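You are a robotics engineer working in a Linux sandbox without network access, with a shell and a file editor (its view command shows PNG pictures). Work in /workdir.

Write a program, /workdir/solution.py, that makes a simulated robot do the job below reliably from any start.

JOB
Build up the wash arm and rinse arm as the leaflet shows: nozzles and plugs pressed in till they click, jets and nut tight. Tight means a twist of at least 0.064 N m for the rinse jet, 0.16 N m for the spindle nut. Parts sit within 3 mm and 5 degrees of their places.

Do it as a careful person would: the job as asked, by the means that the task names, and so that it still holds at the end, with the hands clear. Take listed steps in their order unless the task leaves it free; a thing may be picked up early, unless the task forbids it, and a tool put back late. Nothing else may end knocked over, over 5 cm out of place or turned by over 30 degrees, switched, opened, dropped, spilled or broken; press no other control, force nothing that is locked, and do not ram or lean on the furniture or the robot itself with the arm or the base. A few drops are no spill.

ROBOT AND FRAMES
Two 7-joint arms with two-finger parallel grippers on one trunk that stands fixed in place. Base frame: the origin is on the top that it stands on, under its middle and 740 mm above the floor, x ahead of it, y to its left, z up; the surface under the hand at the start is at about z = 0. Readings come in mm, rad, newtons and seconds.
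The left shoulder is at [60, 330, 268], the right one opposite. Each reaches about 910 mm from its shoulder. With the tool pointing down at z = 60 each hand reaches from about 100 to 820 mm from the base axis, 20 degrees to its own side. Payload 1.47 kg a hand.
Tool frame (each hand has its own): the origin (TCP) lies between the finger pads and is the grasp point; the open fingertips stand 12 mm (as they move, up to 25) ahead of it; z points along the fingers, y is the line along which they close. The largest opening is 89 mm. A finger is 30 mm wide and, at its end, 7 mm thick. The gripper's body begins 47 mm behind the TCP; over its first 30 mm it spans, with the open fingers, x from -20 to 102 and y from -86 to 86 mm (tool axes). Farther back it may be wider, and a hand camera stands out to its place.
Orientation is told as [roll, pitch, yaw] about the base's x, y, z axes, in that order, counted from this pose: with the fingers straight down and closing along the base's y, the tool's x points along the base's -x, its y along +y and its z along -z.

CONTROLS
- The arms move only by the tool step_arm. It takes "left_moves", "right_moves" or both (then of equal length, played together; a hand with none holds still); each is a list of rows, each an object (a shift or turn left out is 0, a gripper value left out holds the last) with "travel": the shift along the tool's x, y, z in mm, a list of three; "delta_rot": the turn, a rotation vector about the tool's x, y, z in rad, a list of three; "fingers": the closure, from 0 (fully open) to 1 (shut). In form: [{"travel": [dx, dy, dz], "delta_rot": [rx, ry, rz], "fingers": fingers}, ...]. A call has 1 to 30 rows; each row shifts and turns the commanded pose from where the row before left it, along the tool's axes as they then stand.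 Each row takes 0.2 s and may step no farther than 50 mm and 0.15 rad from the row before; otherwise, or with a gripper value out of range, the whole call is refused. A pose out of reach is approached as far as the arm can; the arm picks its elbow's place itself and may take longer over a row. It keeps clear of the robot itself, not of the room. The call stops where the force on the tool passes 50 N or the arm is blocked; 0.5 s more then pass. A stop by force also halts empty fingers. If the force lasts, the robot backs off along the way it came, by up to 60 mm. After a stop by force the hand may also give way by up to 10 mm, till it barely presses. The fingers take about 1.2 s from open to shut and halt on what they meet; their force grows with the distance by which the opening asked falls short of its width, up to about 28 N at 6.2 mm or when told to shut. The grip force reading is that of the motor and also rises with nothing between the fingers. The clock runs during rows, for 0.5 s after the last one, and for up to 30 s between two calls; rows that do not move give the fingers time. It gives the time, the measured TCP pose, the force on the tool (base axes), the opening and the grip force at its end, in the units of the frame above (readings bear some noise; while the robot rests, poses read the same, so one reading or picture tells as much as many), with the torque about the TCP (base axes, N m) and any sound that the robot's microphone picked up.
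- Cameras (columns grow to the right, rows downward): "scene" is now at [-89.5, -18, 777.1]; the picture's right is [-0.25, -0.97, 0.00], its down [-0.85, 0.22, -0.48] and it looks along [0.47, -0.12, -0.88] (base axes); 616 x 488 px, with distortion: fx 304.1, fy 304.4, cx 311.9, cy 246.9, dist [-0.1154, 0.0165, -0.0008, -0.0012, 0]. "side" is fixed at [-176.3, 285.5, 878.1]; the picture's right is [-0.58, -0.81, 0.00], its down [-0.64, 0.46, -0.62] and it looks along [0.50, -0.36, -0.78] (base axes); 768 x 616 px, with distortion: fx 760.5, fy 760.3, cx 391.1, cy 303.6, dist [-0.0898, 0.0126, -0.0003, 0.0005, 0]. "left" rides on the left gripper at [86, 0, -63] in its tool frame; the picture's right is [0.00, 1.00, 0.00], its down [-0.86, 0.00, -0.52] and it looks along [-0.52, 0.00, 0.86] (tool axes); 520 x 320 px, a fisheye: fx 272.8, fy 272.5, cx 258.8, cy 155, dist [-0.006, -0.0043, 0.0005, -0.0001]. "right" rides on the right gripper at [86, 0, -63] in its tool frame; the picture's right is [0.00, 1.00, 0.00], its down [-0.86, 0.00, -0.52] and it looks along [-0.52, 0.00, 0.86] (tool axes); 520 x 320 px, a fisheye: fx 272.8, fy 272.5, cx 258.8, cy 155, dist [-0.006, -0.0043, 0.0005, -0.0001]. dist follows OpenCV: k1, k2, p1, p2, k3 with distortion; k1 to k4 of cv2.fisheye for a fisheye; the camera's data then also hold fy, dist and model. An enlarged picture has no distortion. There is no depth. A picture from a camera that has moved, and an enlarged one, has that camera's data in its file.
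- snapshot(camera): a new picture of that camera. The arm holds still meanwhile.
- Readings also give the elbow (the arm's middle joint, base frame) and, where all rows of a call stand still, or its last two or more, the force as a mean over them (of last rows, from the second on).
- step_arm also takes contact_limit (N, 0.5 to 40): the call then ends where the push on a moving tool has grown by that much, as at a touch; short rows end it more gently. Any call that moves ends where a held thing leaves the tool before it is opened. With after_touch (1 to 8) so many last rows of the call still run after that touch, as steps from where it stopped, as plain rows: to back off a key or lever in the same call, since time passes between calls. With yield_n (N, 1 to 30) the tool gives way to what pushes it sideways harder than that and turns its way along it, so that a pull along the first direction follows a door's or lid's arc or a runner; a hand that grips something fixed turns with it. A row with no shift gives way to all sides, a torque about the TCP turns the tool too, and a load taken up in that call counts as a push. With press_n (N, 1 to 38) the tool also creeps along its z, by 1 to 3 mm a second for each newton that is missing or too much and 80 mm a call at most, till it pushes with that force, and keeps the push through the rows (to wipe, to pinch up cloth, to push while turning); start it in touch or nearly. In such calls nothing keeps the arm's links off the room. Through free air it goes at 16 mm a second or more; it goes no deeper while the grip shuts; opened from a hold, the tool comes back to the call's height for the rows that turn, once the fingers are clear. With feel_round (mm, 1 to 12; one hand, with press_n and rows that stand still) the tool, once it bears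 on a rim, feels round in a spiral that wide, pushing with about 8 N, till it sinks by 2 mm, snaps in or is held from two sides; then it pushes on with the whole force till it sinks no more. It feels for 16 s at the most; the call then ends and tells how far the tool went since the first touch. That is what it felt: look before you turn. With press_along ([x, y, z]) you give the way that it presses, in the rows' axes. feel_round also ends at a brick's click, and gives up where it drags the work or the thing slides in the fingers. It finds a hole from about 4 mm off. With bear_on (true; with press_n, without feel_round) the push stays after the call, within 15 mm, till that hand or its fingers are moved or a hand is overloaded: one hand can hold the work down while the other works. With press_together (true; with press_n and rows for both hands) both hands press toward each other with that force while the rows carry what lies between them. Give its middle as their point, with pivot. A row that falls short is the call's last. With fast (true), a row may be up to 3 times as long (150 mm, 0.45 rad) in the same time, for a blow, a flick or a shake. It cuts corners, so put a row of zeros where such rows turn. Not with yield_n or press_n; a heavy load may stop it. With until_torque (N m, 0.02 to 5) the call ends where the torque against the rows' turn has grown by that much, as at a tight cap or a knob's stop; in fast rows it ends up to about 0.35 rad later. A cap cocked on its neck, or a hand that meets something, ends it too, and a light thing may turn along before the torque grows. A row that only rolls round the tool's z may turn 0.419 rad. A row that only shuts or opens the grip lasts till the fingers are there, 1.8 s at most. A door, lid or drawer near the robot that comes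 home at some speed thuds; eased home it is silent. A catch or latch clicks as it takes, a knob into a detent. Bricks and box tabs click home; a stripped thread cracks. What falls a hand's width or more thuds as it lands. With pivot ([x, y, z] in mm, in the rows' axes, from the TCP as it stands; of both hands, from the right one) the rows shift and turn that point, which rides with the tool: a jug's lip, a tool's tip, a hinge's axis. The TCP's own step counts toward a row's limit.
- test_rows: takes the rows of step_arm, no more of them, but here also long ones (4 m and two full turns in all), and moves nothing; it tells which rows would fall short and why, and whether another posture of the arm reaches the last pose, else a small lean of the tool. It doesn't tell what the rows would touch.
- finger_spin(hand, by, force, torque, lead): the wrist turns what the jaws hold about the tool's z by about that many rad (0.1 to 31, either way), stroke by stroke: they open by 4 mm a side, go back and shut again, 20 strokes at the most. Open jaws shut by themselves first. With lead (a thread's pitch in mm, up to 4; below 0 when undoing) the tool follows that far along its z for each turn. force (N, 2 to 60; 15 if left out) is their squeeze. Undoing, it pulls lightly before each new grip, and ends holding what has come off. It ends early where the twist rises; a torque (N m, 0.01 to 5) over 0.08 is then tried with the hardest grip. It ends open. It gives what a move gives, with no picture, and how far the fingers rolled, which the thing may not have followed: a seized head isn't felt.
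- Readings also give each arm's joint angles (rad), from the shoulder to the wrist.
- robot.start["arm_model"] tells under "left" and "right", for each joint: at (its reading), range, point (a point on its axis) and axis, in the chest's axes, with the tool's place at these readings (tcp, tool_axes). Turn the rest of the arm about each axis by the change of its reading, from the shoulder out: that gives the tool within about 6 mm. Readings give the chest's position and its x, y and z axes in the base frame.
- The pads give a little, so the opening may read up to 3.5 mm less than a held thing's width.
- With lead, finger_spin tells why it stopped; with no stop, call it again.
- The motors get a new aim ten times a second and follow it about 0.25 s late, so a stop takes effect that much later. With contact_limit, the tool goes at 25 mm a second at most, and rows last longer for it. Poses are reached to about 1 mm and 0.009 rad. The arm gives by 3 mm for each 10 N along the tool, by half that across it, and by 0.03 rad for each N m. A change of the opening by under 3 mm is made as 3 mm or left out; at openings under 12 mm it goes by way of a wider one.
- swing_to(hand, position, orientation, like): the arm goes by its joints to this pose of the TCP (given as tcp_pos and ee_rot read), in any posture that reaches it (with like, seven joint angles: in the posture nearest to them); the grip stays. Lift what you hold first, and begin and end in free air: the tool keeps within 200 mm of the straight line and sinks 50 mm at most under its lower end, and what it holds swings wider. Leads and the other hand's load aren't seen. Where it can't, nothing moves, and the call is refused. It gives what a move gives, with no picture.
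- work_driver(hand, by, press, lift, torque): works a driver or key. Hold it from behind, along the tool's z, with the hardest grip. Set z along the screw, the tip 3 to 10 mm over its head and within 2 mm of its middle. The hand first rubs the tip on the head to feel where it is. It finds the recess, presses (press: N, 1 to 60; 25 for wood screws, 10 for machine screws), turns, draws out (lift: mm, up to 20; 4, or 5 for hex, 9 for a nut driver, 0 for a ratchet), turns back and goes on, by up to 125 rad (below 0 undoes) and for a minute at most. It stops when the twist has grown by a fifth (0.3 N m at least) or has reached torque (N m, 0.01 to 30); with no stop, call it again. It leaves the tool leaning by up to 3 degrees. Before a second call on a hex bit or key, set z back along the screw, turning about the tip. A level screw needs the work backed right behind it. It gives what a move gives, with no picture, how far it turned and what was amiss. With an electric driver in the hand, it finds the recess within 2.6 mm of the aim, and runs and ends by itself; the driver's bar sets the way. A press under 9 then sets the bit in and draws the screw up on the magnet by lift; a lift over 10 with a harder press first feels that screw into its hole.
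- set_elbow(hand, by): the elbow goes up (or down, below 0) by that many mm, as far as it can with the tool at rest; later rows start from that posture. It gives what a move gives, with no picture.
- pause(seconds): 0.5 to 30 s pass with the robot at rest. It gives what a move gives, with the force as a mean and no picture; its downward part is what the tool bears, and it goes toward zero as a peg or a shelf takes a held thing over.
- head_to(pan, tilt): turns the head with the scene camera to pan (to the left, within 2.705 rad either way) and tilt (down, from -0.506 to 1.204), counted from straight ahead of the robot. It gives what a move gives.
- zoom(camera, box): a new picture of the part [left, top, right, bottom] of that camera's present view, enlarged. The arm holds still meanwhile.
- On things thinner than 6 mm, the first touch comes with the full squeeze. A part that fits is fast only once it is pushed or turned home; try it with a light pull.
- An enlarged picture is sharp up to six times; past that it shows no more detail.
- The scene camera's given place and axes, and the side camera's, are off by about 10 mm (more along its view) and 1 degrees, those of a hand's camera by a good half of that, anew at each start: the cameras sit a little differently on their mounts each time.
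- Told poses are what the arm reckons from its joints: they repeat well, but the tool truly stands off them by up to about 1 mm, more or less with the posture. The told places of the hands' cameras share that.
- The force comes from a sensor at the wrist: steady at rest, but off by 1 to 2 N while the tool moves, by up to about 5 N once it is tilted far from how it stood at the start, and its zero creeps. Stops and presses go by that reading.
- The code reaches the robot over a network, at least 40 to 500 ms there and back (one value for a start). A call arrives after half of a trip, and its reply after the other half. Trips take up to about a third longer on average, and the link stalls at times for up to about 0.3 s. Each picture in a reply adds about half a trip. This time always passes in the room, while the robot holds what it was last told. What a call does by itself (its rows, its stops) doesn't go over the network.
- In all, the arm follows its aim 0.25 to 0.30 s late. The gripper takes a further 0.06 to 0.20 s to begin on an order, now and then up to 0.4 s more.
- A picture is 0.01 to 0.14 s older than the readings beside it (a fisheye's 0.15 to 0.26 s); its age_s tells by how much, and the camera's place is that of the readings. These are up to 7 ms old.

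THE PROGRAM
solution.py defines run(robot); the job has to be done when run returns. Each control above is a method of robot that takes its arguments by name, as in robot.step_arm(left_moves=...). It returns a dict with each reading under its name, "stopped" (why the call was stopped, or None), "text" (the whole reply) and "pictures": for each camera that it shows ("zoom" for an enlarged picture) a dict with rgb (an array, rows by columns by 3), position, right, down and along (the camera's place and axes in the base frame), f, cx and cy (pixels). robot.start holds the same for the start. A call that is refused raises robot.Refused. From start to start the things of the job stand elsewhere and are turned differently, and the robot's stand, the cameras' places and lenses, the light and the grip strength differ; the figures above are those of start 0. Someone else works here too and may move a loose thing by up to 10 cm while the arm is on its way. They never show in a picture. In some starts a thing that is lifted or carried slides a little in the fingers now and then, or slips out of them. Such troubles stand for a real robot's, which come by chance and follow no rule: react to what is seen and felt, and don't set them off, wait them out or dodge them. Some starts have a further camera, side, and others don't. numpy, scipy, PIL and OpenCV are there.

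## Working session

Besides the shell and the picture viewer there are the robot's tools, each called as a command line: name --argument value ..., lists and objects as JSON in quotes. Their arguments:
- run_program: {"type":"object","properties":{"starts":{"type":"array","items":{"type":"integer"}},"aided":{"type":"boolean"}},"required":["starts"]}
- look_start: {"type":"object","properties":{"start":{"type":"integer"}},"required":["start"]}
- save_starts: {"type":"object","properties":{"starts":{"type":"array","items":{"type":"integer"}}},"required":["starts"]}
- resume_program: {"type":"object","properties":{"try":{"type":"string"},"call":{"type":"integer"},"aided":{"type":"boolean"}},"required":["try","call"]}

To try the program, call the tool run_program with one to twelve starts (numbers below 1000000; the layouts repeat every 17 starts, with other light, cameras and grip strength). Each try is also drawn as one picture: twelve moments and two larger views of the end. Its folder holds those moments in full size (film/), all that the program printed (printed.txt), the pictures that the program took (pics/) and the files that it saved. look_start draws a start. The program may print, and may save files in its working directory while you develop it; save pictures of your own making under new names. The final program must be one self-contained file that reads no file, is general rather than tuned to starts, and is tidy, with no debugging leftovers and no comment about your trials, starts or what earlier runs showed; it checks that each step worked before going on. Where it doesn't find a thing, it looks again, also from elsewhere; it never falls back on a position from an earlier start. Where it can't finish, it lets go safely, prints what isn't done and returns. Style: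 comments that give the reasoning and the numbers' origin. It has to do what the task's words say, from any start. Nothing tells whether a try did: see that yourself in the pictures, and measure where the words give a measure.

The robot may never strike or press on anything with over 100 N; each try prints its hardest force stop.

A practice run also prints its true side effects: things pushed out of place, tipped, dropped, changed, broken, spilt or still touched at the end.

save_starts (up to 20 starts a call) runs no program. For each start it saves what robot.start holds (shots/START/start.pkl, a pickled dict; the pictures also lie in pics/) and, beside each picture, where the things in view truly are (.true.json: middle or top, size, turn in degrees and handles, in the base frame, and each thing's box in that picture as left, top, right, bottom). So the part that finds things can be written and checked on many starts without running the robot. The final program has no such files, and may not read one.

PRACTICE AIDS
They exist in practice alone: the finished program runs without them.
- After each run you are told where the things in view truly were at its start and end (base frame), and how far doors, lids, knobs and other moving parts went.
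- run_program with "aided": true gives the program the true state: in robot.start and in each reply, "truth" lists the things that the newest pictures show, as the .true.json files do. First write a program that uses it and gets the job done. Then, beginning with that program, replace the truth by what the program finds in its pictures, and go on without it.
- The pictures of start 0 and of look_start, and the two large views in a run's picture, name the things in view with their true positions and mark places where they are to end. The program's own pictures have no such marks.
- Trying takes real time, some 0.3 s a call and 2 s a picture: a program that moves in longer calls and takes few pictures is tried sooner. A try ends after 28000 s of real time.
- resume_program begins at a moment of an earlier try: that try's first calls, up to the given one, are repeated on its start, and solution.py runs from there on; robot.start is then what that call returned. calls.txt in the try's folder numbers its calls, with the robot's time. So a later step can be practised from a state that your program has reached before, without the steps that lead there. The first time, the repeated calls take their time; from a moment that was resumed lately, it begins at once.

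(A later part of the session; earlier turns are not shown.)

```bash
cd /workdir && cat src/50_vision.py src/60_looking.py
```

```text
# ---------------------------------------------------------------- pictures

class Camera:
    """A camera's lens, and what calibration adds: its true seat on the mount and the colour of its white."""

    def __init__(self, name, data):
        self.name, self.size = name, data["rgb"].shape[1::-1]
        self.matrix = np.array([[data["f"], 0, data["cx"]], [0, data["fy"], data["cy"]], [0, 0, 1]])
        self.distortion, self.fisheye = np.array(data["dist"], float), data["model"] == "fisheye"
        self.mount, self.white = Pose([0, 0, 0]), np.ones(3)

    def pixels(self, points):
        """Where points, given in the camera's frame, fall in its plain (distorted) view."""
        project = cv2.fisheye.projectPoints if self.fisheye else cv2.projectPoints
        return project(points.reshape(-1, 1, 3), np.zeros(3), np.zeros(3), self.matrix, self.distortion)[0].reshape(-1, 2)


def told_pose(data):
    u, _, vt = np.linalg.svd(np.stack([data["right"], data["down"], data["along"]], 1))
    return Pose(data["position"], u @ vt)


class Picture:
    """A picture without distortion. `hidden` marks the pixels that the robot itself covers."""

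    def __init__(self, rgb, pose, f, centre):
        self.rgb, self.pose, self.f, self.centre = rgb, pose, f, np.array(centre, float)
        self.hidden = np.zeros(rgb.shape[:2], np.uint8)

    def project(self, points):
        c = self.pose.local(points)
        return self.f * c[..., :2] / np.maximum(c[..., 2:], 1.0) + self.centre

    def rays(self, uv):
        return np.concatenate([(uv - self.centre) / self.f, np.ones(np.shape(uv)[:-1] + (1,))], -1) @ self.pose.R.T

    def hit(self, uv, z):
        """Where the lines of sight meet the level z."""
        rays = self.rays(np.asarray(uv, float))
        return self.pose.p + rays * (z - self.pose.p[2]) / rays[..., 2:]

    def scale(self, point):
        """Pixels per mm at a point."""
        return self.f / max(self.pose.local(point)[2], 1.0)

    @staticmethod
    def sample(image, uv, outside=0):
        uv = uv.astype(np.float32)
        return cv2.remap(image, uv[..., 0], uv[..., 1], cv2.INTER_LINEAR, borderValue=outside)

    def cover(self, bodies, margin):
        """`hidden`, and with it the pixels of convex bodies (each a set of points), widened by so many pixels."""
        mask = self.hidden.copy()
        for points in bodies:
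            points = points[self.pose.local(points)[:, 2] > 8]
            if len(points) > 2:
                hull = cv2.convexHull(self.project(points).clip(-8000, 8000).astype(np.int32))
                cv2.fillConvexPoly(mask, hull, 255)
                cv2.polylines(mask, [hull], True, 255, 1 + 2 * int(margin))
        return mask

    def shows(self, uv, mask):
        return self.sample(mask, uv[None], 255)[0] == 0 if len(uv) else np.zeros(0, bool)


def overhead(pictures, low, high, scale):
    """Joins pictures taken from one place into one that looks straight down from there, so that things on the
    table have the same size all over it: `scale` pixels per mm, between the corners low and high."""
    eye = pictures[0].pose.p
    whole = Picture(np.zeros((int((high[0] - low[0]) * scale), int((high[1] - low[1]) * scale), 3), np.float32),
                    Pose(eye, [[0, -1, 0], [-1, 0, 0], [0, 0, -1]]), eye[2] * scale,
                    [(high[1] - eye[1]) * scale, (high[0] - eye[0]) * scale])
    table = whole.hit(np.moveaxis(np.indices(whole.hidden.shape)[::-1], 0, -1), 0.0)
    best = np.zeros(whole.hidden.shape)
    for picture in pictures:
        uv = picture.project(table)
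        depth = np.minimum(uv, np.array(picture.hidden.shape[::-1]) - 1 - uv).min(-1)
        chosen = (depth > best) & (picture.sample(picture.hidden, uv) == 0)
        whole.rgb[chosen], best[chosen] = picture.sample(picture.rgb, uv)[chosen], depth[chosen]
    whole.hidden[best == 0] = 255
    return whole


def find_rectangle(picture, signal, size, z, middle, span, yaws):
    """The pose of the level rectangle, within `span` of a place, that holds most of a signal and has least of it round."""
    step, best = 2.0, (-np.inf, None)
    along = np.arange(-span - max(size) / 2 - 20, span + max(size) / 2 + 20, step)
    grid = np.stack(np.meshgrid(along, along, [0], indexing="ij"), -1)[:, :, 0]
    inner, outer = [tuple(2 * int((s + extra) / step / 2) + 1 for s in size[::-1]) for extra in (0, 30)]
    for yaw in yaws:
        frame = Pose([middle[0], middle[1], z], about_z(yaw))
        uv = picture.project(frame(grid))
        value = (signal(picture.sample(picture.rgb, uv)) - 0.5) * (picture.sample(picture.hidden, uv, 255) == 0)
        score = 2 * cv2.boxFilter(value, -1, inner, normalize=False) - cv2.boxFilter(value, -1, outer, normalize=False)
        score[np.abs(grid).max(-1) > span] = -np.inf
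        if score.max() > best[0]:
            best = score.max(), Pose(frame(grid.reshape(-1, 3)[score.argmax()]), frame.R)
    return best[1]


# ---------------------------------------------------------------- fitting outlines

def outline(picture, feature, pose, spacing):
    """Points on a feature's outline, `spacing` pixels apart, and their outward normals in the picture."""
    hulls = []
    for body in feature.bodies + feature.front:
        points = pose(body)
        uv = picture.project(points)
        order = cv2.convexHull(uv.astype(np.float32), returnPoints=False).ravel()
        sides = uv[np.r_[order[1:], order[0]]] - uv[order]
        hulls.append((points[order], uv[order], unit(sides[:, ::-1] * [1, -1]), norm(sides)))
    found, normals = [], []
    for i, (corners, _, outward, lengths) in enumerate(hulls[:len(feature.bodies)]):
        ends = np.cumsum(lengths)
        along = np.arange(spacing / 2, min(ends[-1], 8000), spacing)
        k = np.searchsorted(ends, along)
        points = corners[k] + (1 - (ends[k] - along) / lengths[k])[:, None] * (corners[(k + 1) % len(corners)] - corners[k])
        uv, free = picture.project(points), np.ones(len(k), bool)
        for _, other, other_outward, _ in hulls[:i] + hulls[i + 1:]:
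            free &= (uv @ other_outward.T - (other * other_outward).sum(1)).max(1) > 1.5
        found.append(points[free])
        normals.append(outward[k][free])
    return np.concatenate(found), np.concatenate(normals)


def both_sides(profiles):
    """The means over the three pixels before and the three after each place along profiles."""
    sums = np.cumsum(profiles, 1) / 3
    return sums[:, 4:-6] - sums[:, 1:-9], sums[:, 8:-2] - sums[:, 5:-5]


def find_edges(picture, signal, uv, normals, reach):
    """Looks along each normal, `reach` pixels either way, for the sharpest step: shadows and mirror images on the
    table are blurred. A step that leaves the signal's colour is preferred, but glare can wash any colour out.
    The edge is put at the middle of the change, as blur doesn't shift that. Gives the places and the steps."""
    along = np.arange(-reach - 5, reach + 6)
    colours = picture.sample(picture.rgb, uv[:, None] + along[:, None] * normals[:, None])
    inner, outer = both_sides(np.sqrt(colours))
    drop = np.sqrt(norm(inner - outer) / 5)
    if signal:
        inner, outer = both_sides(signal(colours))
        drop = drop * (0.8 + 0.6 * (inner - outer))
    best = (drop * (1 - 0.3 * (along[5:-5] / reach) ** 2)).argmax(1)
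    rows, near = np.arange(len(uv))[:, None], best[:, None] + np.arange(2, 9)
    change = ((colours[rows, near + 1] - colours[rows, near - 1]) ** 2).sum(-1) ** 1.5 + 1e-6
    return uv + ((change * along[near]).sum(1) / change.sum(1))[:, None] * normals, drop[rows[:, 0], best]


class Edges:
    """Edges found in a picture for points of a model. Each edge and the camera span a plane that its point has to lie in."""

    def __init__(self, picture, mask, pose, features, reach, floor):
        self.eye, scale = picture.pose.p, picture.scale(pose.p)
        points, planes, drops = [np.zeros((0, 3))], [np.zeros((0, 3))], [np.zeros(0)]
        end_on = unit(self.eye - pose.p) @ pose.z
        for feature in features:
            if feature.facing and feature.facing * end_on < 0.2:
                continue
            found, normals = outline(picture, feature, pose, max(feature.spacing * scale, 2.5))
            uv = picture.project(found)
            shown = picture.shows(uv + 4 * normals, mask) & picture.shows(uv - 4 * normals, mask) & (found[:, 2] > floor)
            if shown.any():
                uv, drop = find_edges(picture, feature.signal, uv[shown], normals[shown], max(2, int(reach * scale)))
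                points.append(pose.local(found[shown]))
                planes.append(unit(np.cross(picture.rays(uv), picture.rays(uv + normals[shown, ::-1] * [-1, 1]))))
                drops.append(drop)
        self.points, self.planes = np.concatenate(points), np.concatenate(planes)
        self.weights = ramp(np.concatenate(drops), 0.25, 0.5)

    def misses(self, pose):
        return ((pose(self.points) - self.eye) * self.planes).sum(1)


def stiffness(shift, twist, axes=np.eye(3)):
    """How firmly a pose is known, from its likely errors along (mm) and about (rad) three axes."""
    spread = np.r_[np.broadcast_to(shift, 3), np.broadcast_to(twist, 3)]
    both = np.kron(np.eye(2), axes)
    return both @ np.diag(spread ** -2.0) @ both.T


def fit(views, features, start, firmness, reaches=(5, 2.5, 1.2, 0.8), floor=-np.inf):
    """Moves a model from `start` till its outlines lie on the edges in the views (pairs of picture and mask).
    What lies under the level `floor` is hidden. Gives the pose, the share of the outline that has an edge on it, and the edges."""
    pose = start
    for reach in reaches:
        edges = [Edges(picture, mask, pose, features, reach, floor) for picture, mask in views]
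        planes, weights = np.concatenate([e.planes for e in edges]), np.concatenate([e.weights for e in edges])
        if len(weights) < 8:
            return start, 0.0, edges
        noise = max(0.15, reach / 4)
        for _ in range(4):
            misses = np.concatenate([e.misses(pose) for e in edges])
            slopes = np.c_[planes, np.cross(np.concatenate([e.points for e in edges]) @ pose.R.T, planes)]
            # Neighbouring edges err together, so that about six of them tell as much as a single one would.
            weighted = slopes.T * weights / (noise ** 2 + misses ** 2) / 6
            off = np.r_[pose.p - start.p, turn_of(pose.R @ start.R.T)]
            step = -np.linalg.solve(weighted @ slopes + firmness, weighted @ misses + firmness @ off)
            pose = Pose(pose.p + step[:3], turn(step[3:]) @ pose.R)
    misses = np.concatenate([e.misses(pose) for e in edges])
    return pose, float(np.mean(weights / (1 + (misses / (0.3 + 0.3 * reaches[-1])) ** 4))), edges


# ---------------------------------------------------------------- recognising parts

def peaks(score, least, apart):
    """The pixels where a score is highest within a distance, the highest first."""
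    rows, columns = np.nonzero((score > least) & (score == ndimage.maximum_filter(score, 1 + 2 * int(apart * 0.7))))
    kept = []
    for k in np.argsort(-score[rows, columns]):
        uv = np.array([columns[k], rows[k]], float)
        if all(norm(uv - other) > apart for other in kept):
            kept.append(uv)
    return kept


def blobs(flat, kind):
    """Lines of sight to the patches of a kind's colour and size in an overhead picture."""
    radius = min(kind.width / 2, 25) * flat.f / (flat.pose.p[2] - 20)
    reach = int(radius * 1.5) + 1
    distance = np.hypot(*np.mgrid[-reach:reach + 1, -reach:reach + 1]) / radius
    inside = ramp(distance, 1.05, 0.8) * (distance > 0.9 * kind.bore / kind.width)
    around = (distance > 1.15) & (distance < 1.5)
    template = (inside / inside.sum() - 0.6 * around / around.sum()).astype(np.float32)
    rgb = flat.rgb
    if kind.colour is black:        # against its own background, as the table is dark in places and glares in others
        background = cv2.medianBlur(rgb.max(-1).clip(0, 255).astype(np.uint8), 4 * int(radius) + 1)
        rgb = rgb * (105 / np.clip(background, 60, 150).astype(np.float32))[..., None]
    score = cv2.filter2D(kind.colour(rgb) * (flat.hidden == 0), -1, template, borderType=cv2.BORDER_CONSTANT)
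    return peaks(score, 0.36, 1.3 * radius)


def search_outline(flat, kind, z, yaws):
    """The likeliest level poses of a steel part, whose origin lies at about the height z, by matching the
    directions of its edges all over an overhead picture. Directions are doubled, so that the sign doesn't count."""
    shade = np.sqrt(flat.rgb)
    field = ((cv2.Sobel(shade, -1, 1, 0) + 1j * cv2.Sobel(shade, -1, 0, 1)) ** 2).sum(-1)
    field *= ramp(np.sqrt(np.abs(field)), 1, 5) / (np.abs(field) + 1e-6) * (cv2.dilate(flat.hidden, np.ones((5, 5))) == 0)
    size = [fft.next_fast_len(n + 120) for n in field.shape]
    spectrum = fft.fft2(ndimage.gaussian_filter(field, 1.0).astype(np.complex64), size)
    face, found = kind.bodies[0][:, 2].max(), []
    for yaw in yaws:
        template, pose = np.zeros(size, np.complex64), Pose(flat.hit([0, 0], z + face), about_z(yaw))
        for feature in kind.features[:2]:
            points, normals = outline(flat, Feature(body * [1, 1, 0] for body in feature.bodies), pose, 1.0)
            u, v = flat.project(points).round().astype(int).T
            template[v, u] = (normals @ [1, 1j]) ** 2
        score = fft.ifft2(spectrum * fft.fft2(template).conj()).real[:field.shape[0], :field.shape[1]]
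        v, u = np.unravel_index(score.argmax(), score.shape)
        found.append((score[v, u] / np.abs(template).sum(), Pose(flat.hit([u, v], z + face) - face * UP, pose.R)))
    return [pose for _, pose in sorted(found, key=lambda entry: -entry[0])[:5]]


def rest_on(kind, axes, place, floor):
    """The pose in which a part with these axes touches the level `floor`."""
    return Pose([place[0], place[1], floor - (kind.points @ axes[2]).min()], axes)


def lying_tilt(kind):
    """A part lies on the side of its head; only the bush tips on to its stem, by atan(9 / 22)."""
    return np.radians(68 if kind is BUSH else 90)


def attitudes(kind):
    """The ways in which a part may lie."""
    upright = [about_z(k * np.pi / 9) for k in range(3 if kind is NUT else 1)]
    if len(kind.bodies) == 1:
        return upright + [about_z(k * np.pi / 4) @ about_y(np.pi / 2) for k in range(4 if kind is SPACER else 0)]
    return (upright + [about_y(np.pi) @ axes for axes in upright]
            + [about_z(k * np.pi / 6) @ about_y(lying_tilt(kind)) for k in range(12)])


def recognise(views, kind, sight, floors):
    """The best fit of a kind of part on a line of sight (a picture and a pixel). It is first tried in each way that it
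    can rest on one of the levels `floors`. It is then let free, as it may lean on something."""
    def refit(part, height, tilt, reaches):
        spin = 0.25 if kind is NUT or abs(part.pose.z[2]) < 0.9 else tilt
        in_socket = SOCKET_FLOOR in floors and part.pose.z[2] > 0.99 and abs(part.pose.p[2] - kind.middle - SOCKET_FLOOR) < 1.5
        return Part(kind, *fit(views, kind.features, part.pose, stiffness([4, 4, height], [tilt, tilt, spin]), reaches,
                               RACK_TOP if in_socket else -np.inf)[:2], close)

    def best(parts, count=1):
        return sorted(parts, key=lambda part: -part.share)[:count]

    close, resting = len(views) > 1, []
    for axes in attitudes(kind):
        for floor in floors:
            if floor != SOCKET_FLOOR or (axes[2, 2] > 0.99 and kind in (NOZZLE, PLUG, JET)):
                height = rest_on(kind, axes, np.zeros(2), floor).p[2]
                bulk = height - axes[2, 2] * (5 if kind is BUSH else 0)
                resting.append(refit(Part(kind, Pose([*sight[0].hit(sight[1], bulk)[:2], height], axes)), 0.05, 0.002,
                                     (0.25 * kind.width, 0.13 * kind.width, 1.5)))
    # The arm's own reckoning is off by up to 1 mm, so the height is not held quite fast.
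    fine = (1.5, 1, 0.8, 0.8) if close else (2, 1.5, 1.5)
    part = best(refit(part, 0.12, 0.002, fine) for part in best(resting, 3))[0]
    if part.share > (0.9 if close else 0.7):
        return part
    leaning = best(refit(part, 3 if close else 1, 0.2, (5, 4, 3) + fine) for part in best(resting, 4))[0]
    return leaning if leaning.share > part.share + 0.25 * (1.05 - part.share) else part


# ---------------------------------------------------------------- looking

def corners(solid):
    return solid.pose(np.array(list(np.ndindex(2, 2, 2))) * 2 * solid.half - solid.half)


def view_pose(target, axes, distance, aside=24.0):
    """The tool pose from which the hand's camera has a target at some distance, `aside` degrees off the fingers' direction."""
    sight = axes @ [-np.sin(np.radians(aside)), 0, np.cos(np.radians(aside))]
    return Pose(target - distance * sight - axes @ CAMERA_AT, axes)


class Eyes:
    """Takes pictures, and calibrates the cameras on the bench."""

    def __init__(self, rig):
        self.rig, self.bench = rig, None
        self.cameras = {name: Camera(name, rig.robot.start["pictures"][name]) for name in ("scene",) + HANDS}
        self.seat = {hand: rig.pose(hand).inverse() * told_pose(rig.robot.start["pictures"][hand]) for hand in HANDS}
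        self.head = None

    def told(self, name):
        return self.head if name == "scene" else self.rig.pose(name) * self.seat[name]

    def zoom(self, name, box):
        camera = self.cameras[name]
        data = self.rig.call("zoom", camera=name, box=[int(v) for v in box])["pictures"]["zoom"]
        rgb = cv2.GaussianBlur(data["rgb"].astype(np.float32), (0, 0), 0.9) / camera.white.astype(np.float32)
        picture = Picture(rgb, told_pose(data) * camera.mount, data["f"], [data["cx"], data["cy"]])
        picture.hidden = picture.cover(self.robot_bodies(name), 4)
        return picture

    def robot_bodies(self, name):
        """The robot's own parts that may come into a camera's view, each as a set of points."""
        bodies = [corners(MAST[0].grown(3))] if name == "scene" else []
        for hand in HANDS:
            solids = finger_solids(self.rig.opening(hand)) + ([] if hand == name else BODY_SOLIDS)
            bodies += [self.rig.pose(hand)(corners(solid)) for solid in solids]
            if hand != name:
                bodies += [centre + radius * BALL for centre, radius in zip(*arm_balls(hand, self.rig.joints(hand), NO_BALLS))]
        return bodies

    def shoot(self, name, target, radius):
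        """An enlarged picture of what lies within `radius` of a point."""
        camera = self.cameras[name]
        seen = (self.told(name) * camera.mount).local(target)
        middle, half = camera.pixels(seen)[0], camera.matrix[0, 0] * np.arctan(radius / norm(seen))
        half = min(half, min(camera.size) / 2 - 1)
        middle = np.clip(middle, half, np.array(camera.size) - half)
        if name in HANDS:
            self.rig.rest(name, 1)      # a hand's picture is up to 0.26 s old
        return self.zoom(name, np.r_[middle - half, middle + half])

    def view(self, hand, target, radius, distance, slant, solids, unlike=None):
        """A hand's picture of a place, from the nearest pose whose line of sight is free of the solids, slants from
        the vertical by so many degrees (from, to), and differs by 30 degrees from that of the picture `unlike`."""
        now = self.rig.pose(hand)
        poses = [view_pose(target, aim(yaw, pitch), distance, aside) for yaw in range(0, 360, 30)
                 for pitch in (0, -20, -40, -60, 15) for aside in (14, 28, 42) if slant[0] <= abs(pitch + aside) <= slant[1]]
        for pose in sorted(poses, key=lambda p: norm(p.p - now.p) + 120 * norm(turn_of(now.R.T @ p.R)) + 250 * (1 + p.z[2])):
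            sight = unit(pose(CAMERA_AT) - target)
            if unlike and angle_between(sight, unlike.pose.p - target) < np.radians(30):
                continue
            if not apart(target + np.arange(25, distance, 6)[:, None] * sight, solids, 12):
                continue
            try:
                self.rig.go(hand, pose)
            except NoWay:
                continue
            return self.shoot(hand, target, radius)
        raise NoWay(f"the {hand} camera has no view of this place")

    def panorama(self):
        """The whole work place from the head, out of six enlarged pictures."""
        camera, pictures = self.cameras["scene"], []
        for x in (-135, 110):
            for y in (-410, 0, 410):
                patch = self.bench(corners(Solid([x - 135, y - 215, 0], [x + 135, y + 215, 30])))
                uv = camera.pixels((self.head * camera.mount).local(patch))
                pictures.append(self.zoom("scene", np.r_[np.maximum(uv.min(0), 0), np.minimum(uv.max(0), camera.size)]))
        return overhead(pictures, *self.bounds(), 1.4)

    def bounds(self):
        return self.bench.p + [-280, -630, 0], self.bench.p + [260, 620, 0]

    def find_bench(self):
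        """Finds the blue mat; the head camera's told place is good for about 25 mm on the table."""
        self.rig.call("head_to", pan=0.0, tilt=1.1)
        self.rig.call("pause", seconds=0.5)
        self.head = told_pose(self.rig.call("snapshot", camera="scene")["pictures"]["scene"])
        picture = self.zoom("scene", [0, 0, *self.cameras["scene"].size])
        picture.hidden[:] = 0
        mat = find_rectangle(picture, bluish, 2 * MAT.half[:2], MAT_TOP, [380, 0], 260, np.radians(np.arange(-30, 31)))
        self.set_bench(Pose(level(mat.p), mat.R), margin=25)

    def set_bench(self, bench, margin=0.0):
        self.bench = bench
        self.rig.room = MAST + [solid.moved(bench).grown(margin) for solid in SURROUNDINGS]

    def rack_edges(self, picture, side):
        rack = RACKS[side].moved(self.bench)
        found = find_rectangle(picture, not_bluish, 2 * rack.half[:2], RACK_TOP, rack.pose.p, 45, [heading(rack.pose.x)])
        start = Pose(level(found.p - self.bench.R @ RACKS[side].pose.p), self.bench.R)
        middle = Pose(RACKS[side].pose.p)
        return fit([(picture, picture.hidden)], [Feature([middle.local(corners(RACKS[side]))], not_bluish, 3)], start * middle,
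                   stiffness(10, 0.03), (8, 4, 2, 1.2, 0.8))

    def calibrate_hand(self, hand):
        """The rack on the hand's side is seen with the wrist turned several ways and from two heights. Only the
        camera's true seat and the rack's true place make all these views agree."""
        camera, rack = self.cameras[hand], RACKS[hand].moved(self.bench)
        size, views = rack.half[0], []
        for yaw, pitch, distance in ((0, 0, 290), (-70, 0, 200), (-130, -10, 260), (-20, -22, 220), (60, 0, 260), (120, 0, 200)):
            try:
                self.rig.go(hand, view_pose(rack.pose.p, aim(yaw * MIRROR[hand], pitch), distance + size - 60, 28))
            except NoWay:
                continue
            picture = self.shoot(hand, rack.pose.p, size * 1.45 + (15 if views else 35))
            seen, share, (edges,) = self.rack_edges(picture, hand)
            if share > 0.5:
                views.append((picture, edges))
                rack = Solid(-rack.half, rack.half, Pose([*seen.p[:2], rack.pose.p[2]], rack.pose.R))
        if len(views) < 3:
            raise Trouble(f"the {hand} camera doesn't find its rack")

        def placed(x):
            return Pose(rack.pose.p + [x[6], x[7], 0], about_z(x[8] / 100) @ rack.pose.R)

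        def misses(x):
            change = Pose(x[:3], turn(x[3:6] / 100))
            return np.concatenate([e.weights * e.misses(p.pose * change.inverse() * p.pose.inverse() * placed(x))
                                   for p, e in views] + [0.03 * x[:6]])

        x = least_squares(misses, np.zeros(9), loss="soft_l1", f_scale=0.3).x
        x = least_squares(misses, x, loss="cauchy", f_scale=0.2).x
        camera.mount = camera.mount * Pose(x[:3], turn(x[3:6] / 100))
        camera.white = camera.white * np.median([self.white_of(p, placed(x), rack.half) for p, _ in views], 0)
        print(hand, x, np.median(np.abs(misses(x))), len(views), camera.white)  #DEV
        return placed(x).p

    @staticmethod
    def white_of(picture, pose, half):
        """The colour of a rack's top, scaled so that it comes out as 200 in each channel."""
        points = pose(np.random.default_rng(0).uniform(-0.8, 0.8, (1, 200, 3)) * [half[0], half[1], 0] + [0, 0, half[2]])
        return np.median(picture.sample(picture.rgb, picture.project(points))[0], 0) / 200

    def calibrate(self):
        places = {hand: self.calibrate_hand(hand) for hand in HANDS}
        for hand in HANDS:
            self.rig.park(hand)
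        plan = {hand: RACKS[hand].pose.p for hand in HANDS}
        axes = about_z(heading(places["left"] - places["right"]) - heading(plan["left"] - plan["right"]))
        self.set_bench(Pose(level(np.mean([places[hand] - axes @ plan[hand] for hand in HANDS], 0)), axes))
        print('bench', self.bench.p, heading(self.bench.x), norm(places["left"] - places["right"]) - norm(plan["left"] - plan["right"]))  #DEV

        camera, picture = self.cameras["scene"], self.panorama()
        mat = find_rectangle(picture, bluish, 2 * MAT.half[:2], MAT_TOP, self.bench.p, 50, np.radians(np.arange(-4, 4.1, 0.5)) + heading(axes[:, 0]))
        features = [Feature([corners(MAT)], bluish, 8)] + [Feature([corners(rack)], not_bluish, 3) for rack in RACKS.values()]
        seen, share, _ = fit([(picture, picture.hidden)], features, Pose(level(mat.p), mat.R), stiffness(15, 0.03), (12, 8, 4, 2, 1.5, 1.5))
        camera.mount = self.head.inverse() * self.bench * seen.inverse() * self.head
        camera.white = self.white_of(picture, seen * RACKS["left"].pose, RACKS["left"].half)
        print('head', camera.mount.p, turn_of(camera.mount.R) * 100, share, camera.white)  #DEV
```

```bash
cd /workdir && cat src/65_scene.py
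```

```text
# ---------------------------------------------------------------- what is where

class Scene:
    """Keeps track of the manifold, of what is built on it and of the loose parts."""

    def __init__(self, rig, eyes):
        self.rig, self.eyes = rig, eyes
        self.fixtures, self.manifold, self.built, self.loose = [], None, [], []

    def floor(self, points):
        """The height of what a part at these places would rest on."""
        return np.max([(np.abs(solid.pose.local(points)) < solid.half)[..., :2].all(-1) * (solid.pose.p[2] + solid.half[2])
                       for solid in self.fixtures], 0)

    def floors(self, point):
        """The levels that a part seen about here may rest on."""
        levels = {float(self.floor(point + 7 * toward(a))) for a in np.arange(4) * np.pi / 2}
        return sorted(levels | ({SOCKET_FLOOR} if RACK_TOP in levels else set()))

    def standing(self):
        return ([self.manifold] if self.manifold else []) + self.built

    def bars(self):
        return [part for part in self.built if part.kind in ARMS]

    def obstacles(self, *without):
        return (self.fixtures + [solid.grown(5) for solid in self.rig.room]
                + [solid for part in self.loose + self.standing() if part not in without for solid in part.bounds()])

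    def tall(self, *without):
        """The solids that may hang over a loose part or hide it."""
        return [solid for part in self.standing() + [p for p in self.loose if p.kind in ARMS] if part not in without
                for solid in part.solids()]

    def hands_for(self, place):
        """Both hands, the nearer first."""
        return HANDS if place[1] > 0 else HANDS[::-1]

    def home(self, kind, manifold=None):
        """The axes of a fitted part. Seen from above, the leaflet has the arms crossed and midway between the
        manifold's four bolts; the wash arm is put across the bench, where each hand reaches one end."""
        yaw = heading(self.eyes.bench.x)
        return about_z(yaw + wrap(heading((manifold or self.manifold.pose).x) - yaw, np.pi / 2) + np.pi / 2 * (kind is WASH_ARM))

    def missing(self, kind):
        return kind.count - sum(part.kind is kind for part in self.loose + self.built)

    def off_limits(self, picture):
        """Hides the leaflet, whose drawings show the same parts, and the next work place."""
        picture.hidden = picture.cover([corners(solid.moved(self.eyes.bench)) for solid in SURROUNDINGS[2:]], 0)

    def find_steel(self, picture, flat, kind):
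        z, yaws = (0.0, np.arange(0, 90, 10)) if kind is MANIFOLD else (kind.middle + 12, np.arange(0, 180, 2))
        firmness = stiffness([8, 8, 0.01], [0.001, 0.001, 0.3]) if kind is MANIFOLD else stiffness([8, 8, 6], [0.04, 0.04, 0.1])
        fits = [fit([(picture, picture.hidden)], kind.features, start, firmness, (6, 4, 2.5, 1.5))[:2]
                for start in search_outline(flat, kind, z, np.radians(yaws))]
        return Part(kind, *max(fits, key=lambda entry: entry[1]))

    def find_small(self, views, flat, expected=()):
        """The small parts that the views show. They are sought at the patches of colour in an overhead picture, and where expected."""
        sights = [(kind, uv) for kind in SMALL_KINDS for uv in blobs(flat, kind)]
        for part in expected:
            uv = flat.project(part.pose.p)
            if not any(kind is part.kind and norm(uv - other) < 4 * flat.scale(part.pose.p) for kind, other in sights):
                sights.append((part.kind, uv))
        found = [recognise(views, kind, (flat, uv), self.floors(flat.hit(uv, 22))) for kind, uv in sights]
        kept = []
        for part in sorted(found, key=lambda p: -p.share):
            if part.share > 0.5 and all(norm(level(part.pose.p - p.pose.p)) > 0.3 * (part.kind.width + p.kind.width) for p in kept):
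                kept.append(part)
        return kept

    def unhidden(self, picture, parts):
        """Marks what some parts cover in a picture from the head, and gives a coarser copy of it."""
        picture.hidden = picture.cover([body for part in parts for body in part.bodies()], 1)
        return overhead([picture], *self.eyes.bounds(), 0.55)

    def follow_built(self, picture):
        """Sees whether the manifold has been moved, and whether the arms on it have swung round."""
        if not self.manifold or self.refit([picture], self.manifold, stiffness([2, 2, 0.01], 0.005), (4, 2.5, 1.5))[1] < 0.4:
            found = self.find_steel(picture, self.unhidden(picture, []), MANIFOLD)
            self.manifold = self.manifold or found
            if found.share > 0.35:
                self.manifold.move(Pose(found.pose.p, self.home(MANIFOLD, found.pose)))
                self.manifold.close = False
        for bar in self.bars()[::-1]:
            views = self.masks([picture], [other for other in self.bars() if other.pose.p[2] > bar.pose.p[2]])
            pose, share, _ = max((fit(views, bar.kind.features[:1], bar.pose.turned(about_z(a), bar.pose.p), stiffness(2, 0.04), (5, 3, 1.5))
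                                  for a in np.radians(range(-90, 90, 3))), key=lambda entry: entry[1])
            swing = heading(pose.x) - heading(bar.pose.x)
            print('  swing', bar, np.degrees(wrap(swing)), share)  #DEV
            if share > 0.5 and abs(wrap(swing)) > 0.01:
                bar.move(bar.pose.turned(about_z(swing), bar.pose.p))

    def read(self, picture):
        """The loose parts in the head's picture."""
        steel = []
        for kind in ARMS:
            if not any(bar.kind is kind for bar in self.bars()):
                steel.append(self.find_steel(picture, self.unhidden(picture, self.standing() + steel), kind))
        self.unhidden(picture, self.standing() + steel)
        return steel + self.find_small([(picture, picture.hidden)], overhead([picture], *self.eyes.bounds(), 0.7))

    def survey(self):
        """Looks the whole bench over with the head."""
        for hand in HANDS:
            self.rig.park(hand)
        picture = self.eyes.panorama()
        self.off_limits(picture)
        self.follow_built(picture)
        known, self.loose = self.loose, []
        for part in self.read(picture):
            same = [old for old in known if old.kind is part.kind and norm(old.pose.p - part.pose.p) < 7]
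            self.loose.append(same[0] if same and same[0].close else part)
            known = [old for old in known if old not in same]
        for old in known:       # it may only be hidden from the head, so a hand will look there
            if self.missing(old.kind) > 0:
                self.loose.append(Part(old.kind, old.pose, 0.0))
        self.update_work()
        print('survey', self.manifold, self.loose)  #DEV
        if not self.manifold.close:
            self.measure(self.manifold)

    def search(self, kind):
        """Looks for parts with the head, and then place by place with the hands' cameras, which see behind the
        built arms and the mast. It pauses after the head's look, and whenever it has found one more of a kind."""
        self.survey()
        yield True
        places = self.eyes.bench([[x, y, 15] for y in (100, -100, 300, -300, 500, -500) for x in (100, -70, -240)])
        for place in places if kind in SMALL_KINDS else []:
            try:
                picture, = self.views(place, 140, 270, count=1)
            except NoWay:
                continue
            found = [part for part in self.read_close([picture], place, 120)
                     if all(norm(level(part.pose.p - other.pose.p)) > 14 for other in self.loose)]
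            print('sweep', place, found)  #DEV
            self.loose += found
            if any(part.kind is kind for part in found):
                yield True

    def update_work(self):
        self.rig.work = [solid for part in self.standing() for solid in part.solids()]

    def masks(self, pictures, parts, above=-np.inf):
        """Pairs each picture with the mask of some parts; of their bodies, only those that reach above a level count."""
        bodies = [body for part in parts for body in part.bodies() if body[:, 2].max() > above]
        return [(picture, picture.cover(bodies, 3)) for picture in pictures]

    def views(self, target, radius, distance, subject=None, count=2):
        """A steep and a slanting picture of a place, by the nearer hand that has a view of it."""
        for hand in self.hands_for(target):
            self.rig.park(OTHER[hand])
            self.rig.fingers(hand, max(self.rig.opening(hand), 40))
            try:
                pictures = []
                for slant in ((0, 28), (36, 48))[:count]:
                    pictures.append(self.eyes.view(hand, target, radius, distance, slant, self.tall(subject) if count > 1 else [], *pictures))
                return pictures
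            except NoWay:
                continue
        raise NoWay("neither hand has a view of this place")

    def read_close(self, pictures, place, radius):
        """The small parts round a place in a hand's pictures."""
        large = self.standing() + [part for part in self.loose if part.kind in ARMS]
        for picture in pictures:
            self.off_limits(picture)
        views = self.masks(pictures, large)
        flat = overhead(pictures[:1], place - radius - 25, place + radius + 25, 1.0)
        flat.hidden = flat.cover([body for part in large for body in part.bodies()], 0)
        expected = [part for part in self.loose if part.kind in SMALL_KINDS and norm(level(part.pose.p - place)) < radius - 5]
        found = [part for part in self.find_small(views, flat, expected) if norm(level(part.pose.p - place)) < radius]
        for i, part in enumerate(found):
            others = [other for other in found if other is not part]
            if any(norm(other.pose.p - part.pose.p) < other.kind.radius + part.kind.radius + 12 for other in others):
                sight = flat, flat.project(part.pose.p)
                found[i] = recognise(self.masks(pictures, large + others), part.kind, sight, self.floors(part.pose.p))
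        return found

    def inspect(self, place):
        """Measures the small parts round a place with a hand's camera, and forgets those that aren't there."""
        found = self.read_close(self.views(place, 55, 185), place, 45)
        self.loose = found + [part for part in self.loose if part.kind in ARMS or (
            norm(level(part.pose.p - place)) > 20 and all(norm(level(part.pose.p - new.pose.p)) > 14 for new in found))]
        print('inspect', place, found)  #DEV

    def refit(self, pictures, part, firmness, reaches=(3, 2, 1.2, 0.8), held=()):
        """The pose of a known part in new pictures, and the share of its outline that they show there."""
        in_socket = part in self.loose and part.heights()[0] < self.floor(part.pose.p) - 5
        others = [other for other in self.loose + (self.built if part in self.built else self.standing()) if other is not part]
        pose, share, _ = fit(self.masks(pictures, others + list(held), part.pose.p[2] + 1), part.kind.features, part.pose, firmness,
                             reaches, RACK_TOP if in_socket else -np.inf)
        print('  refit', part, 'by', pose.p - part.pose.p, np.degrees(turn_of(pose.R @ part.pose.R.T)), round(share, 2), 'pic', pictures[0].index)  #DEV
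        return pose, share

    def measure(self, part):
        """Measures a part with a hand's camera. A small one is then replaced by what is found there."""
        if part.kind in SMALL_KINDS:
            return self.inspect(part.pose.p)
        is_bar = part.kind in ARMS
        pictures = self.views(part.pose.p + UP * (0 if is_bar else 25), 115, 260, part)
        firmness = stiffness(5, 0.1) if is_bar else stiffness([5, 5, 0.01], [0.001, 0.001, 0.1])
        pose, part.share = self.refit(pictures, part, firmness, (6, 4, 2.5, 1.5, 1, 0.8))
        if part.share < 0.4:
            raise Trouble(f"the {part.kind.name} isn't where it was seen")
        part.move(pose)
        part.close = True
        self.update_work()
```

```bash
cd /workdir && cat src/70_grasps.py
```

```text
# ---------------------------------------------------------------- planning grasps

# The tool's pitches at which a part is put down. Below -60 and above 34 degrees the hand's body meets the table.
PITCHES = (0, -15, 15, -30, 30, 34, -40, -48, -56, -60)
PAD_SPOTS = np.stack(np.meshgrid(np.arange(-14, 14.1, 0.5), [0], np.arange(-20, 4, 0.5)), -1).reshape(-1, 3)
PAD_GAP = 0.6       # between the pads' corners and the table
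WASH_ZONE, RINSE_ZONE = np.array([72, 245]), np.array([200, 80])        # where the fitted arms bar the way to the table


class Way:
    """How a part is to be gripped and put down. The fingers take it by a `band`, or by its two ends where that is
    None. It is put down with the tool at `pitch` and its axis at `tilt` from upright. On its seat the pads end
    `pad_gap` above the band's lower edge; else the table is the limit."""

    def __init__(self, kind, band, pitch, tilt=0, pad_gap=None):
        self.pitch, self.tilt, self.by_ends = pitch, tilt, band is None
        ends = kind.points[:, 2]
        middle, half, self.width = band or ((ends.min() + ends.max()) / 2, 4.0, float(np.ptp(ends)))
        self.middle = middle * UP
        self.line = half * (UP if self.by_ends else self.axes(0)[2])        # of contact, in the tool frame
        self.room = half - pad_gap if pad_gap else rest_on(kind, about_y(np.radians(tilt)), [0, 0], 0)(self.middle)[2] - PAD_GAP
        self.cost = 0.01 * abs(pitch) + 0.5 * (band != kind.bands[0])

    def axes(self, spin):
        """The tool's axes in the part's frame."""
        return aim(spin, 0, self.tilt) if self.by_ends else aim(spin, self.pitch + self.tilt)

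    def grasp(self, part, spin, opening, *limits):
        """The grasp that has the line of contact well inside the pads, or None where too little of it is on them.
        Each of the limits is a direction in the tool frame, and how far the pads may stand out that way from the line's middle."""
        tip = tip_depth(self.width)
        spots = PAD_SPOTS + [0, 0, tip]
        for way, room in limits + ((-aim(0, self.pitch)[2], self.room),):
            reach = max(np.abs(way[:2]) @ [FINGER_HALF, gape / 2 + 7] + way[2] * tip_depth(gape) for gape in (self.width, opening))
            spots = spots[spots @ way >= reach - room]
        points = spots[:, None] + np.linspace(-1, 1, 9)[:, None] * self.line
        inside = np.minimum(FINGER_HALF - np.abs(points[..., 0]), tip - points[..., 2])
        covered = ramp(inside, 0, 3).mean(1)
        worth = covered + 0.02 * np.minimum(inside[:, 4], 9) - 0.002 * np.abs(spots[:, 0])
        if not len(spots) or covered[worth.argmax()] < 0.38:
            return None
        axes = self.axes(spin)
        return Grasp(part, Pose(self.middle - axes @ spots[worth.argmax()], axes), self, opening, self.cost + 2 * (1.2 - worth.max()))


class Grasp:
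    """`hold` is the tool's pose in the part's frame. The fingers come to it with an `opening`."""

    def __init__(self, part, hold, way, opening, cost):
        self.part, self.hold, self.way, self.opening, self.cost = part, hold, way, opening, cost
        self.width, self.axes, self.hand = way.width, hold.R, None      # the axes stay as planned if the part slides

    def tool(self):
        return self.part.pose * self.hold

    def approach(self):
        """The pose from which the pads go down along the part's sides."""
        tool = self.tool()
        return tool + 22 * unit(UP - (UP @ tool.y) * tool.y)

    def load(self):
        balls = self.part.kind.balls
        return np.c_[self.hold.local(balls[:, :3]), balls[:, 3]]

    def has_room(self, tool, solids, tall):
        """Whether the hand, open or shut, clears the solids at a pose, and the tall ones on its way up from there."""
        skin = tool(hand_skin(self.opening))
        return (apart(skin, solids, 0.3) and apart(tool(hand_skin(self.width)), solids, 0.3)
                and apart(skin + np.arange(12, 110, 12)[:, None, None] * UP, tall, 0.5))


class Planner:
    """Finds how a part can be taken and where it can be put down. Nothing moves."""

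    def __init__(self, rig, scene):
        self.rig, self.scene = rig, scene
        self.comfort = np.inf       # the most that a posture may cost
        self.whim = 0.0             # chance is added to the costs when a step is tried again, so that it goes another way

    def posture_cost(self, space, poses):
        cost = space.entry(poses, self.rig.joints(space.hand))[1]
        return cost + self.whim * self.rig.rng.random() if cost < self.comfort else np.inf

    def pinned(self, part, without):
        """Whether an arm lies on the part or hangs over it."""
        bars = [solid for bar in self.scene.loose + self.scene.built if bar.kind in ARMS and bar is not part and bar not in without
                for solid in bar.solids()]
        skin = np.concatenate([solid.skin(4) for solid in part.solids()])
        return not apart(skin + np.arange(6, 130, 8)[:, None, None] * UP, bars, -2.5)

    def grasps(self, part, ways, without=()):
        """The grasps that the things round a part leave room for, the most upright first."""
        if self.pinned(part, without):
            return
        solids, tall = self.scene.obstacles(part, *without), self.scene.tall(part, *without)
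        level_spin = np.degrees(heading(part.pose.R.T @ np.cross(UP, part.pose.z))) + 90
        options = []
        for way in ways:
            for k, spin in enumerate((0, 180) if part.kind in ARMS else level_spin + np.arange(0, 360, 15)):
                tool = part.pose.R @ way.axes(spin)
                lean, roll = np.degrees([np.arccos(np.clip(-tool[2, 2], -1, 1)), np.arcsin(min(abs(tool[2, 1]), 1))])
                if lean < 67 and roll < 32:
                    options.append((0.01 * lean + 0.025 * roll + 0.05 * (k % 2), way, spin))
        for cost, way, spin in sorted(options, key=lambda option: option[0] + option[1].cost):
            if grasp := self.fitting(part, way, spin, solids, tall):
                grasp.cost += cost
                yield grasp

    def fitting(self, part, way, spin, solids, tall):
        """The deepest grasp that there is room for; the last one tried leaves a finger on the mat's edge."""
        down = -(part.pose.R @ way.axes(spin))[2]
        height = part.pose(way.middle)[2] - max(part.heights()[0], self.scene.floor(part.pose.p)) - PAD_GAP
        for lift in (0, 2, 4, 6, MAT_TOP):
            for spare in (12, 6):
                grasp = way.grasp(part, spin, way.width + spare, (down, height - lift))
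                if (grasp and grasp.has_room(grasp.tool(), solids, tall) and apart(grasp.approach()(hand_skin(grasp.opening)), solids, 1)
                        and all(apart(grasp.hold(hand_skin(gape)), part.kind.solids, 0.2) for gape in (way.width + 1, grasp.opening))):
                    grasp.cost += 0.06 * (12 - spare)
                    return grasp
        return None

    def reachable(self, hand, grasps):
        """Those of the grasps that the arm can make, with a view of the part from above; the best of each dozen first."""
        while batch := list(islice(grasps, 12)):
            for grasp in batch:
                space = self.rig.space(hand, hand_balls(grasp.opening), alone=True)
                hover, target = space.above(grasp.approach()), grasp.tool()([0, 0, 20])
                grasp.hand = hand
                grasp.cost += 0.5 * self.posture_cost(space, [hover, grasp.approach(), grasp.tool()])
                grasp.cost += 2 * (not apart(np.linspace(target, hover(CAMERA_AT), 30), self.scene.tall(grasp.part), 8))
            yield from sorted((grasp for grasp in batch if grasp.cost < np.inf), key=lambda grasp: grasp.cost)

    def placings(self, grasp, goals, alone=True):
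        """Those of a part's goal poses that the hand can put it in, the best first."""
        space = self.rig.space(grasp.hand, np.r_[hand_balls(grasp.width), grasp.load()], alone)
        solids, tall = self.scene.obstacles(grasp.part), self.scene.tall(grasp.part)
        if not alone:
            other = OTHER[grasp.hand]
            solids += [s.moved(self.rig.pose(other)).grown(8) for s in finger_solids(self.rig.opening(other)) + BODY_SOLIDS]
        costs = [self.posture_cost(space, [space.above(goal * grasp.hold), goal * grasp.hold])
                 if grasp.has_room(goal * grasp.hold, solids, tall) else np.inf for goal in goals]
        return [goals[i] for i in np.argsort(costs) if costs[i] < np.inf]

    def ways_to(self, seat):
        """The ways of putting a part on its seat that the spindle and the other parts leave room for."""
        kind, ways = seat.kind, []
        solids = self.scene.obstacles(*self.scene.loose)
        for pitch in (0,) if seat.base.kind in ARMS or kind is NUT else PITCHES:
            way = Way(kind, kind.bands[0], pitch, pad_gap=seat.pad_gap)
            grasp = way.grasp(None, 0, kind.width + 12)
            if grasp and any(grasp.has_room(goal * grasp.hold, solids, self.rig.work) for goal in seat.goals()):
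                ways.append(way)
        return ways

    @staticmethod
    def ways_aside(part, upright):
        """A part that stands on its head is let go 20 degrees short of lying, and tips the rest of the way itself;
        that leaves room for a better grip."""
        kind = part.kind
        if upright:
            return [Way(kind, band, pitch) for band in kind.bands for pitch in PITCHES]
        if len(kind.bands) == 1:
            return []
        lying = 110 if part.tilt() > 135 else 90
        return ([Way(kind, band, pitch, tilt) for band in kind.bands for pitch in PITCHES for tilt in (lying, -lying)]
                + [Way(kind, None, 0, tilt) for tilt in (90, -90)])

    def to_seat(self, part, seat, without=()):
        """A grasp with which the part can be put on its seat as it lies, or None."""
        ways = self.ways_to(seat)
        for hand in seat.hands(self.scene.hands_for(part.pose.p)):
            failed = []
            for grasp in self.reachable(hand, (g for g in self.grasps(part, ways, without) if g.way not in failed)):
                if grasp.way not in failed:
                    if self.placings(grasp, seat.goals()):
                        return grasp
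                    failed.append(grasp.way)
        return None

    def spots(self, part, wish):
        """Free, level places for a part, near `wish` and outside the arms' zones, the best first, each with a heading."""
        scene, kind = self.scene, part.kind
        grid = np.stack(np.meshgrid(np.arange(-230, 161, 15), np.arange(-450, 451, 15), [0]), -1).reshape(-1, 3)
        places = scene.eyes.bench(grid)
        solids = [solid for solid in scene.obstacles(part) if solid not in scene.fixtures[-2:]]
        found = []
        for yaw in np.arange(6) * np.pi / 6 if kind in ARMS else [0]:
            balls = places[:, None] + kind.balls[:, :3] @ about_z(yaw).T
            floors = scene.floor(balls[:, :, None] + (kind.balls[0, 3] + 6) * np.array([toward(k * np.pi / 3) for k in range(6)]))
            balls[..., 2] = floors.max((1, 2))[:, None] + 6
            room = np.min([solid.distance(balls) for solid in solids], 0).min(1) - kind.balls[0, 3]
            offset = np.abs(scene.manifold.pose.local(balls)[..., :2])
            barred = (offset < WASH_ZONE).all(-1) | (offset < RINSE_ZONE).all(-1) & (kind in (JET, TOP_WASHER, NUT))
            cost = norm(level(places - wish)) / 350 - np.minimum(room, 45) / 25 + 0.5 * (floors[:, 0, 0] != MAT_TOP)
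            usable = (np.ptp(floors, axis=(1, 2)) == 0) & (floors[:, 0, 0] <= MAT_TOP) & (room > 10) & ~barred.any(1)
            found += [(cost[i], places[i] + floors[i, 0, 0] * UP, yaw) for i in np.flatnonzero(usable & (norm(level(places - part.pose.p)) > 40))]
        kept = []
        for _, place, yaw in sorted(found, key=lambda entry: entry[0]):
            if all(norm(place - other) > 45 for other, _ in kept):
                kept.append((place, yaw))
                yield kept[-1]

    def put_aside(self, grasp, wish, useful):
        """A pose at a free spot that the hand can put the part in and that is `useful`, or None."""
        kind, way = grasp.part.kind, grasp.way
        for place, along in islice(self.spots(grasp.part, wish), 10):
            yaws = np.degrees(along) + np.array([0, 180]) if kind in ARMS else range(0, 360, 30)
            goals = [rest_on(kind, aim(yaw, way.pitch) @ grasp.axes.T, place, place[2]) for yaw in yaws]
            for goal in self.placings(grasp, goals)[:4 if way.tilt else 1]:
                if useful(Part(kind, goal, close=True)):
                    return goal
        return None

    def to_spot(self, part, upright, wish, useful, without=()):
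        """A grasp and a goal pose that bring the part to a free spot, upright or on its side; or None."""
        for hand in self.scene.hands_for(part.pose.p):
            failed = []
            for grasp in self.reachable(hand, (g for g in self.grasps(part, self.ways_aside(part, upright), without) if g.way not in failed)):
                if grasp.way not in failed:
                    if goal := self.put_aside(grasp, wish, useful):
                        return grasp, goal
                    failed.append(grasp.way)
                if len(failed) == 3:
                    break
        return None

    def can_take(self, part, ways, hands, *without):
        return any(next(self.reachable(hand, islice(self.grasps(part, ways, without), 12)), None) for hand in hands)

    def better_place(self, part, wish, useful, without=()):
        """The next move toward having the part upright at a `useful` spot. Where it can't be stood up from where
        it lies, or only with the arm twisted up, it is first laid down where it can."""
        def can_stand(laid):
            axes = shortest_turn(laid.pose.z, level(laid.pose.z)) @ laid.pose.R
            laid.pose = rest_on(laid.kind, axes, laid.pose.p, laid.heights()[0])
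            return self.can_take(laid, self.ways_aside(laid, True), self.scene.hands_for(laid.pose.p), part)

        for self.comfort in (4.0, np.inf):
            if plan := self.to_spot(part, True, wish, useful, without) or self.to_spot(part, False, part.pose.p, can_stand, without):
                break
        self.comfort = np.inf
        return plan

    def on_bar(self, hand, bar, reach):
        """Grasps on a fitted arm, `reach` along it from the spindle, with the pads 14 mm down its sides."""
        kind = bar.kind
        band = kind.face - 7, 7, round(2 * float(np.interp(abs(reach), *kind.half_widths.T)), 1)
        solids, tall = self.scene.obstacles(bar), self.scene.tall(bar, *bar.carried)
        grasps = []
        for spin in (0, 180):
            for pitch in (0, -20, 20):
                grasp = Way(kind, band, pitch, pad_gap=0.1).grasp(bar, spin, band[2] + 20)
                grasp.hold += [reach, 0, 0]
                # Its camera, which stands far out, is best turned away from the other hand.
                grasp.cost += 0.8 * (grasp.hold.x[0] * reach < 0)
                if grasp.has_room(grasp.tool(), solids, tall):
                    grasps.append(grasp)
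        return self.reachable(hand, iter(grasps))
```

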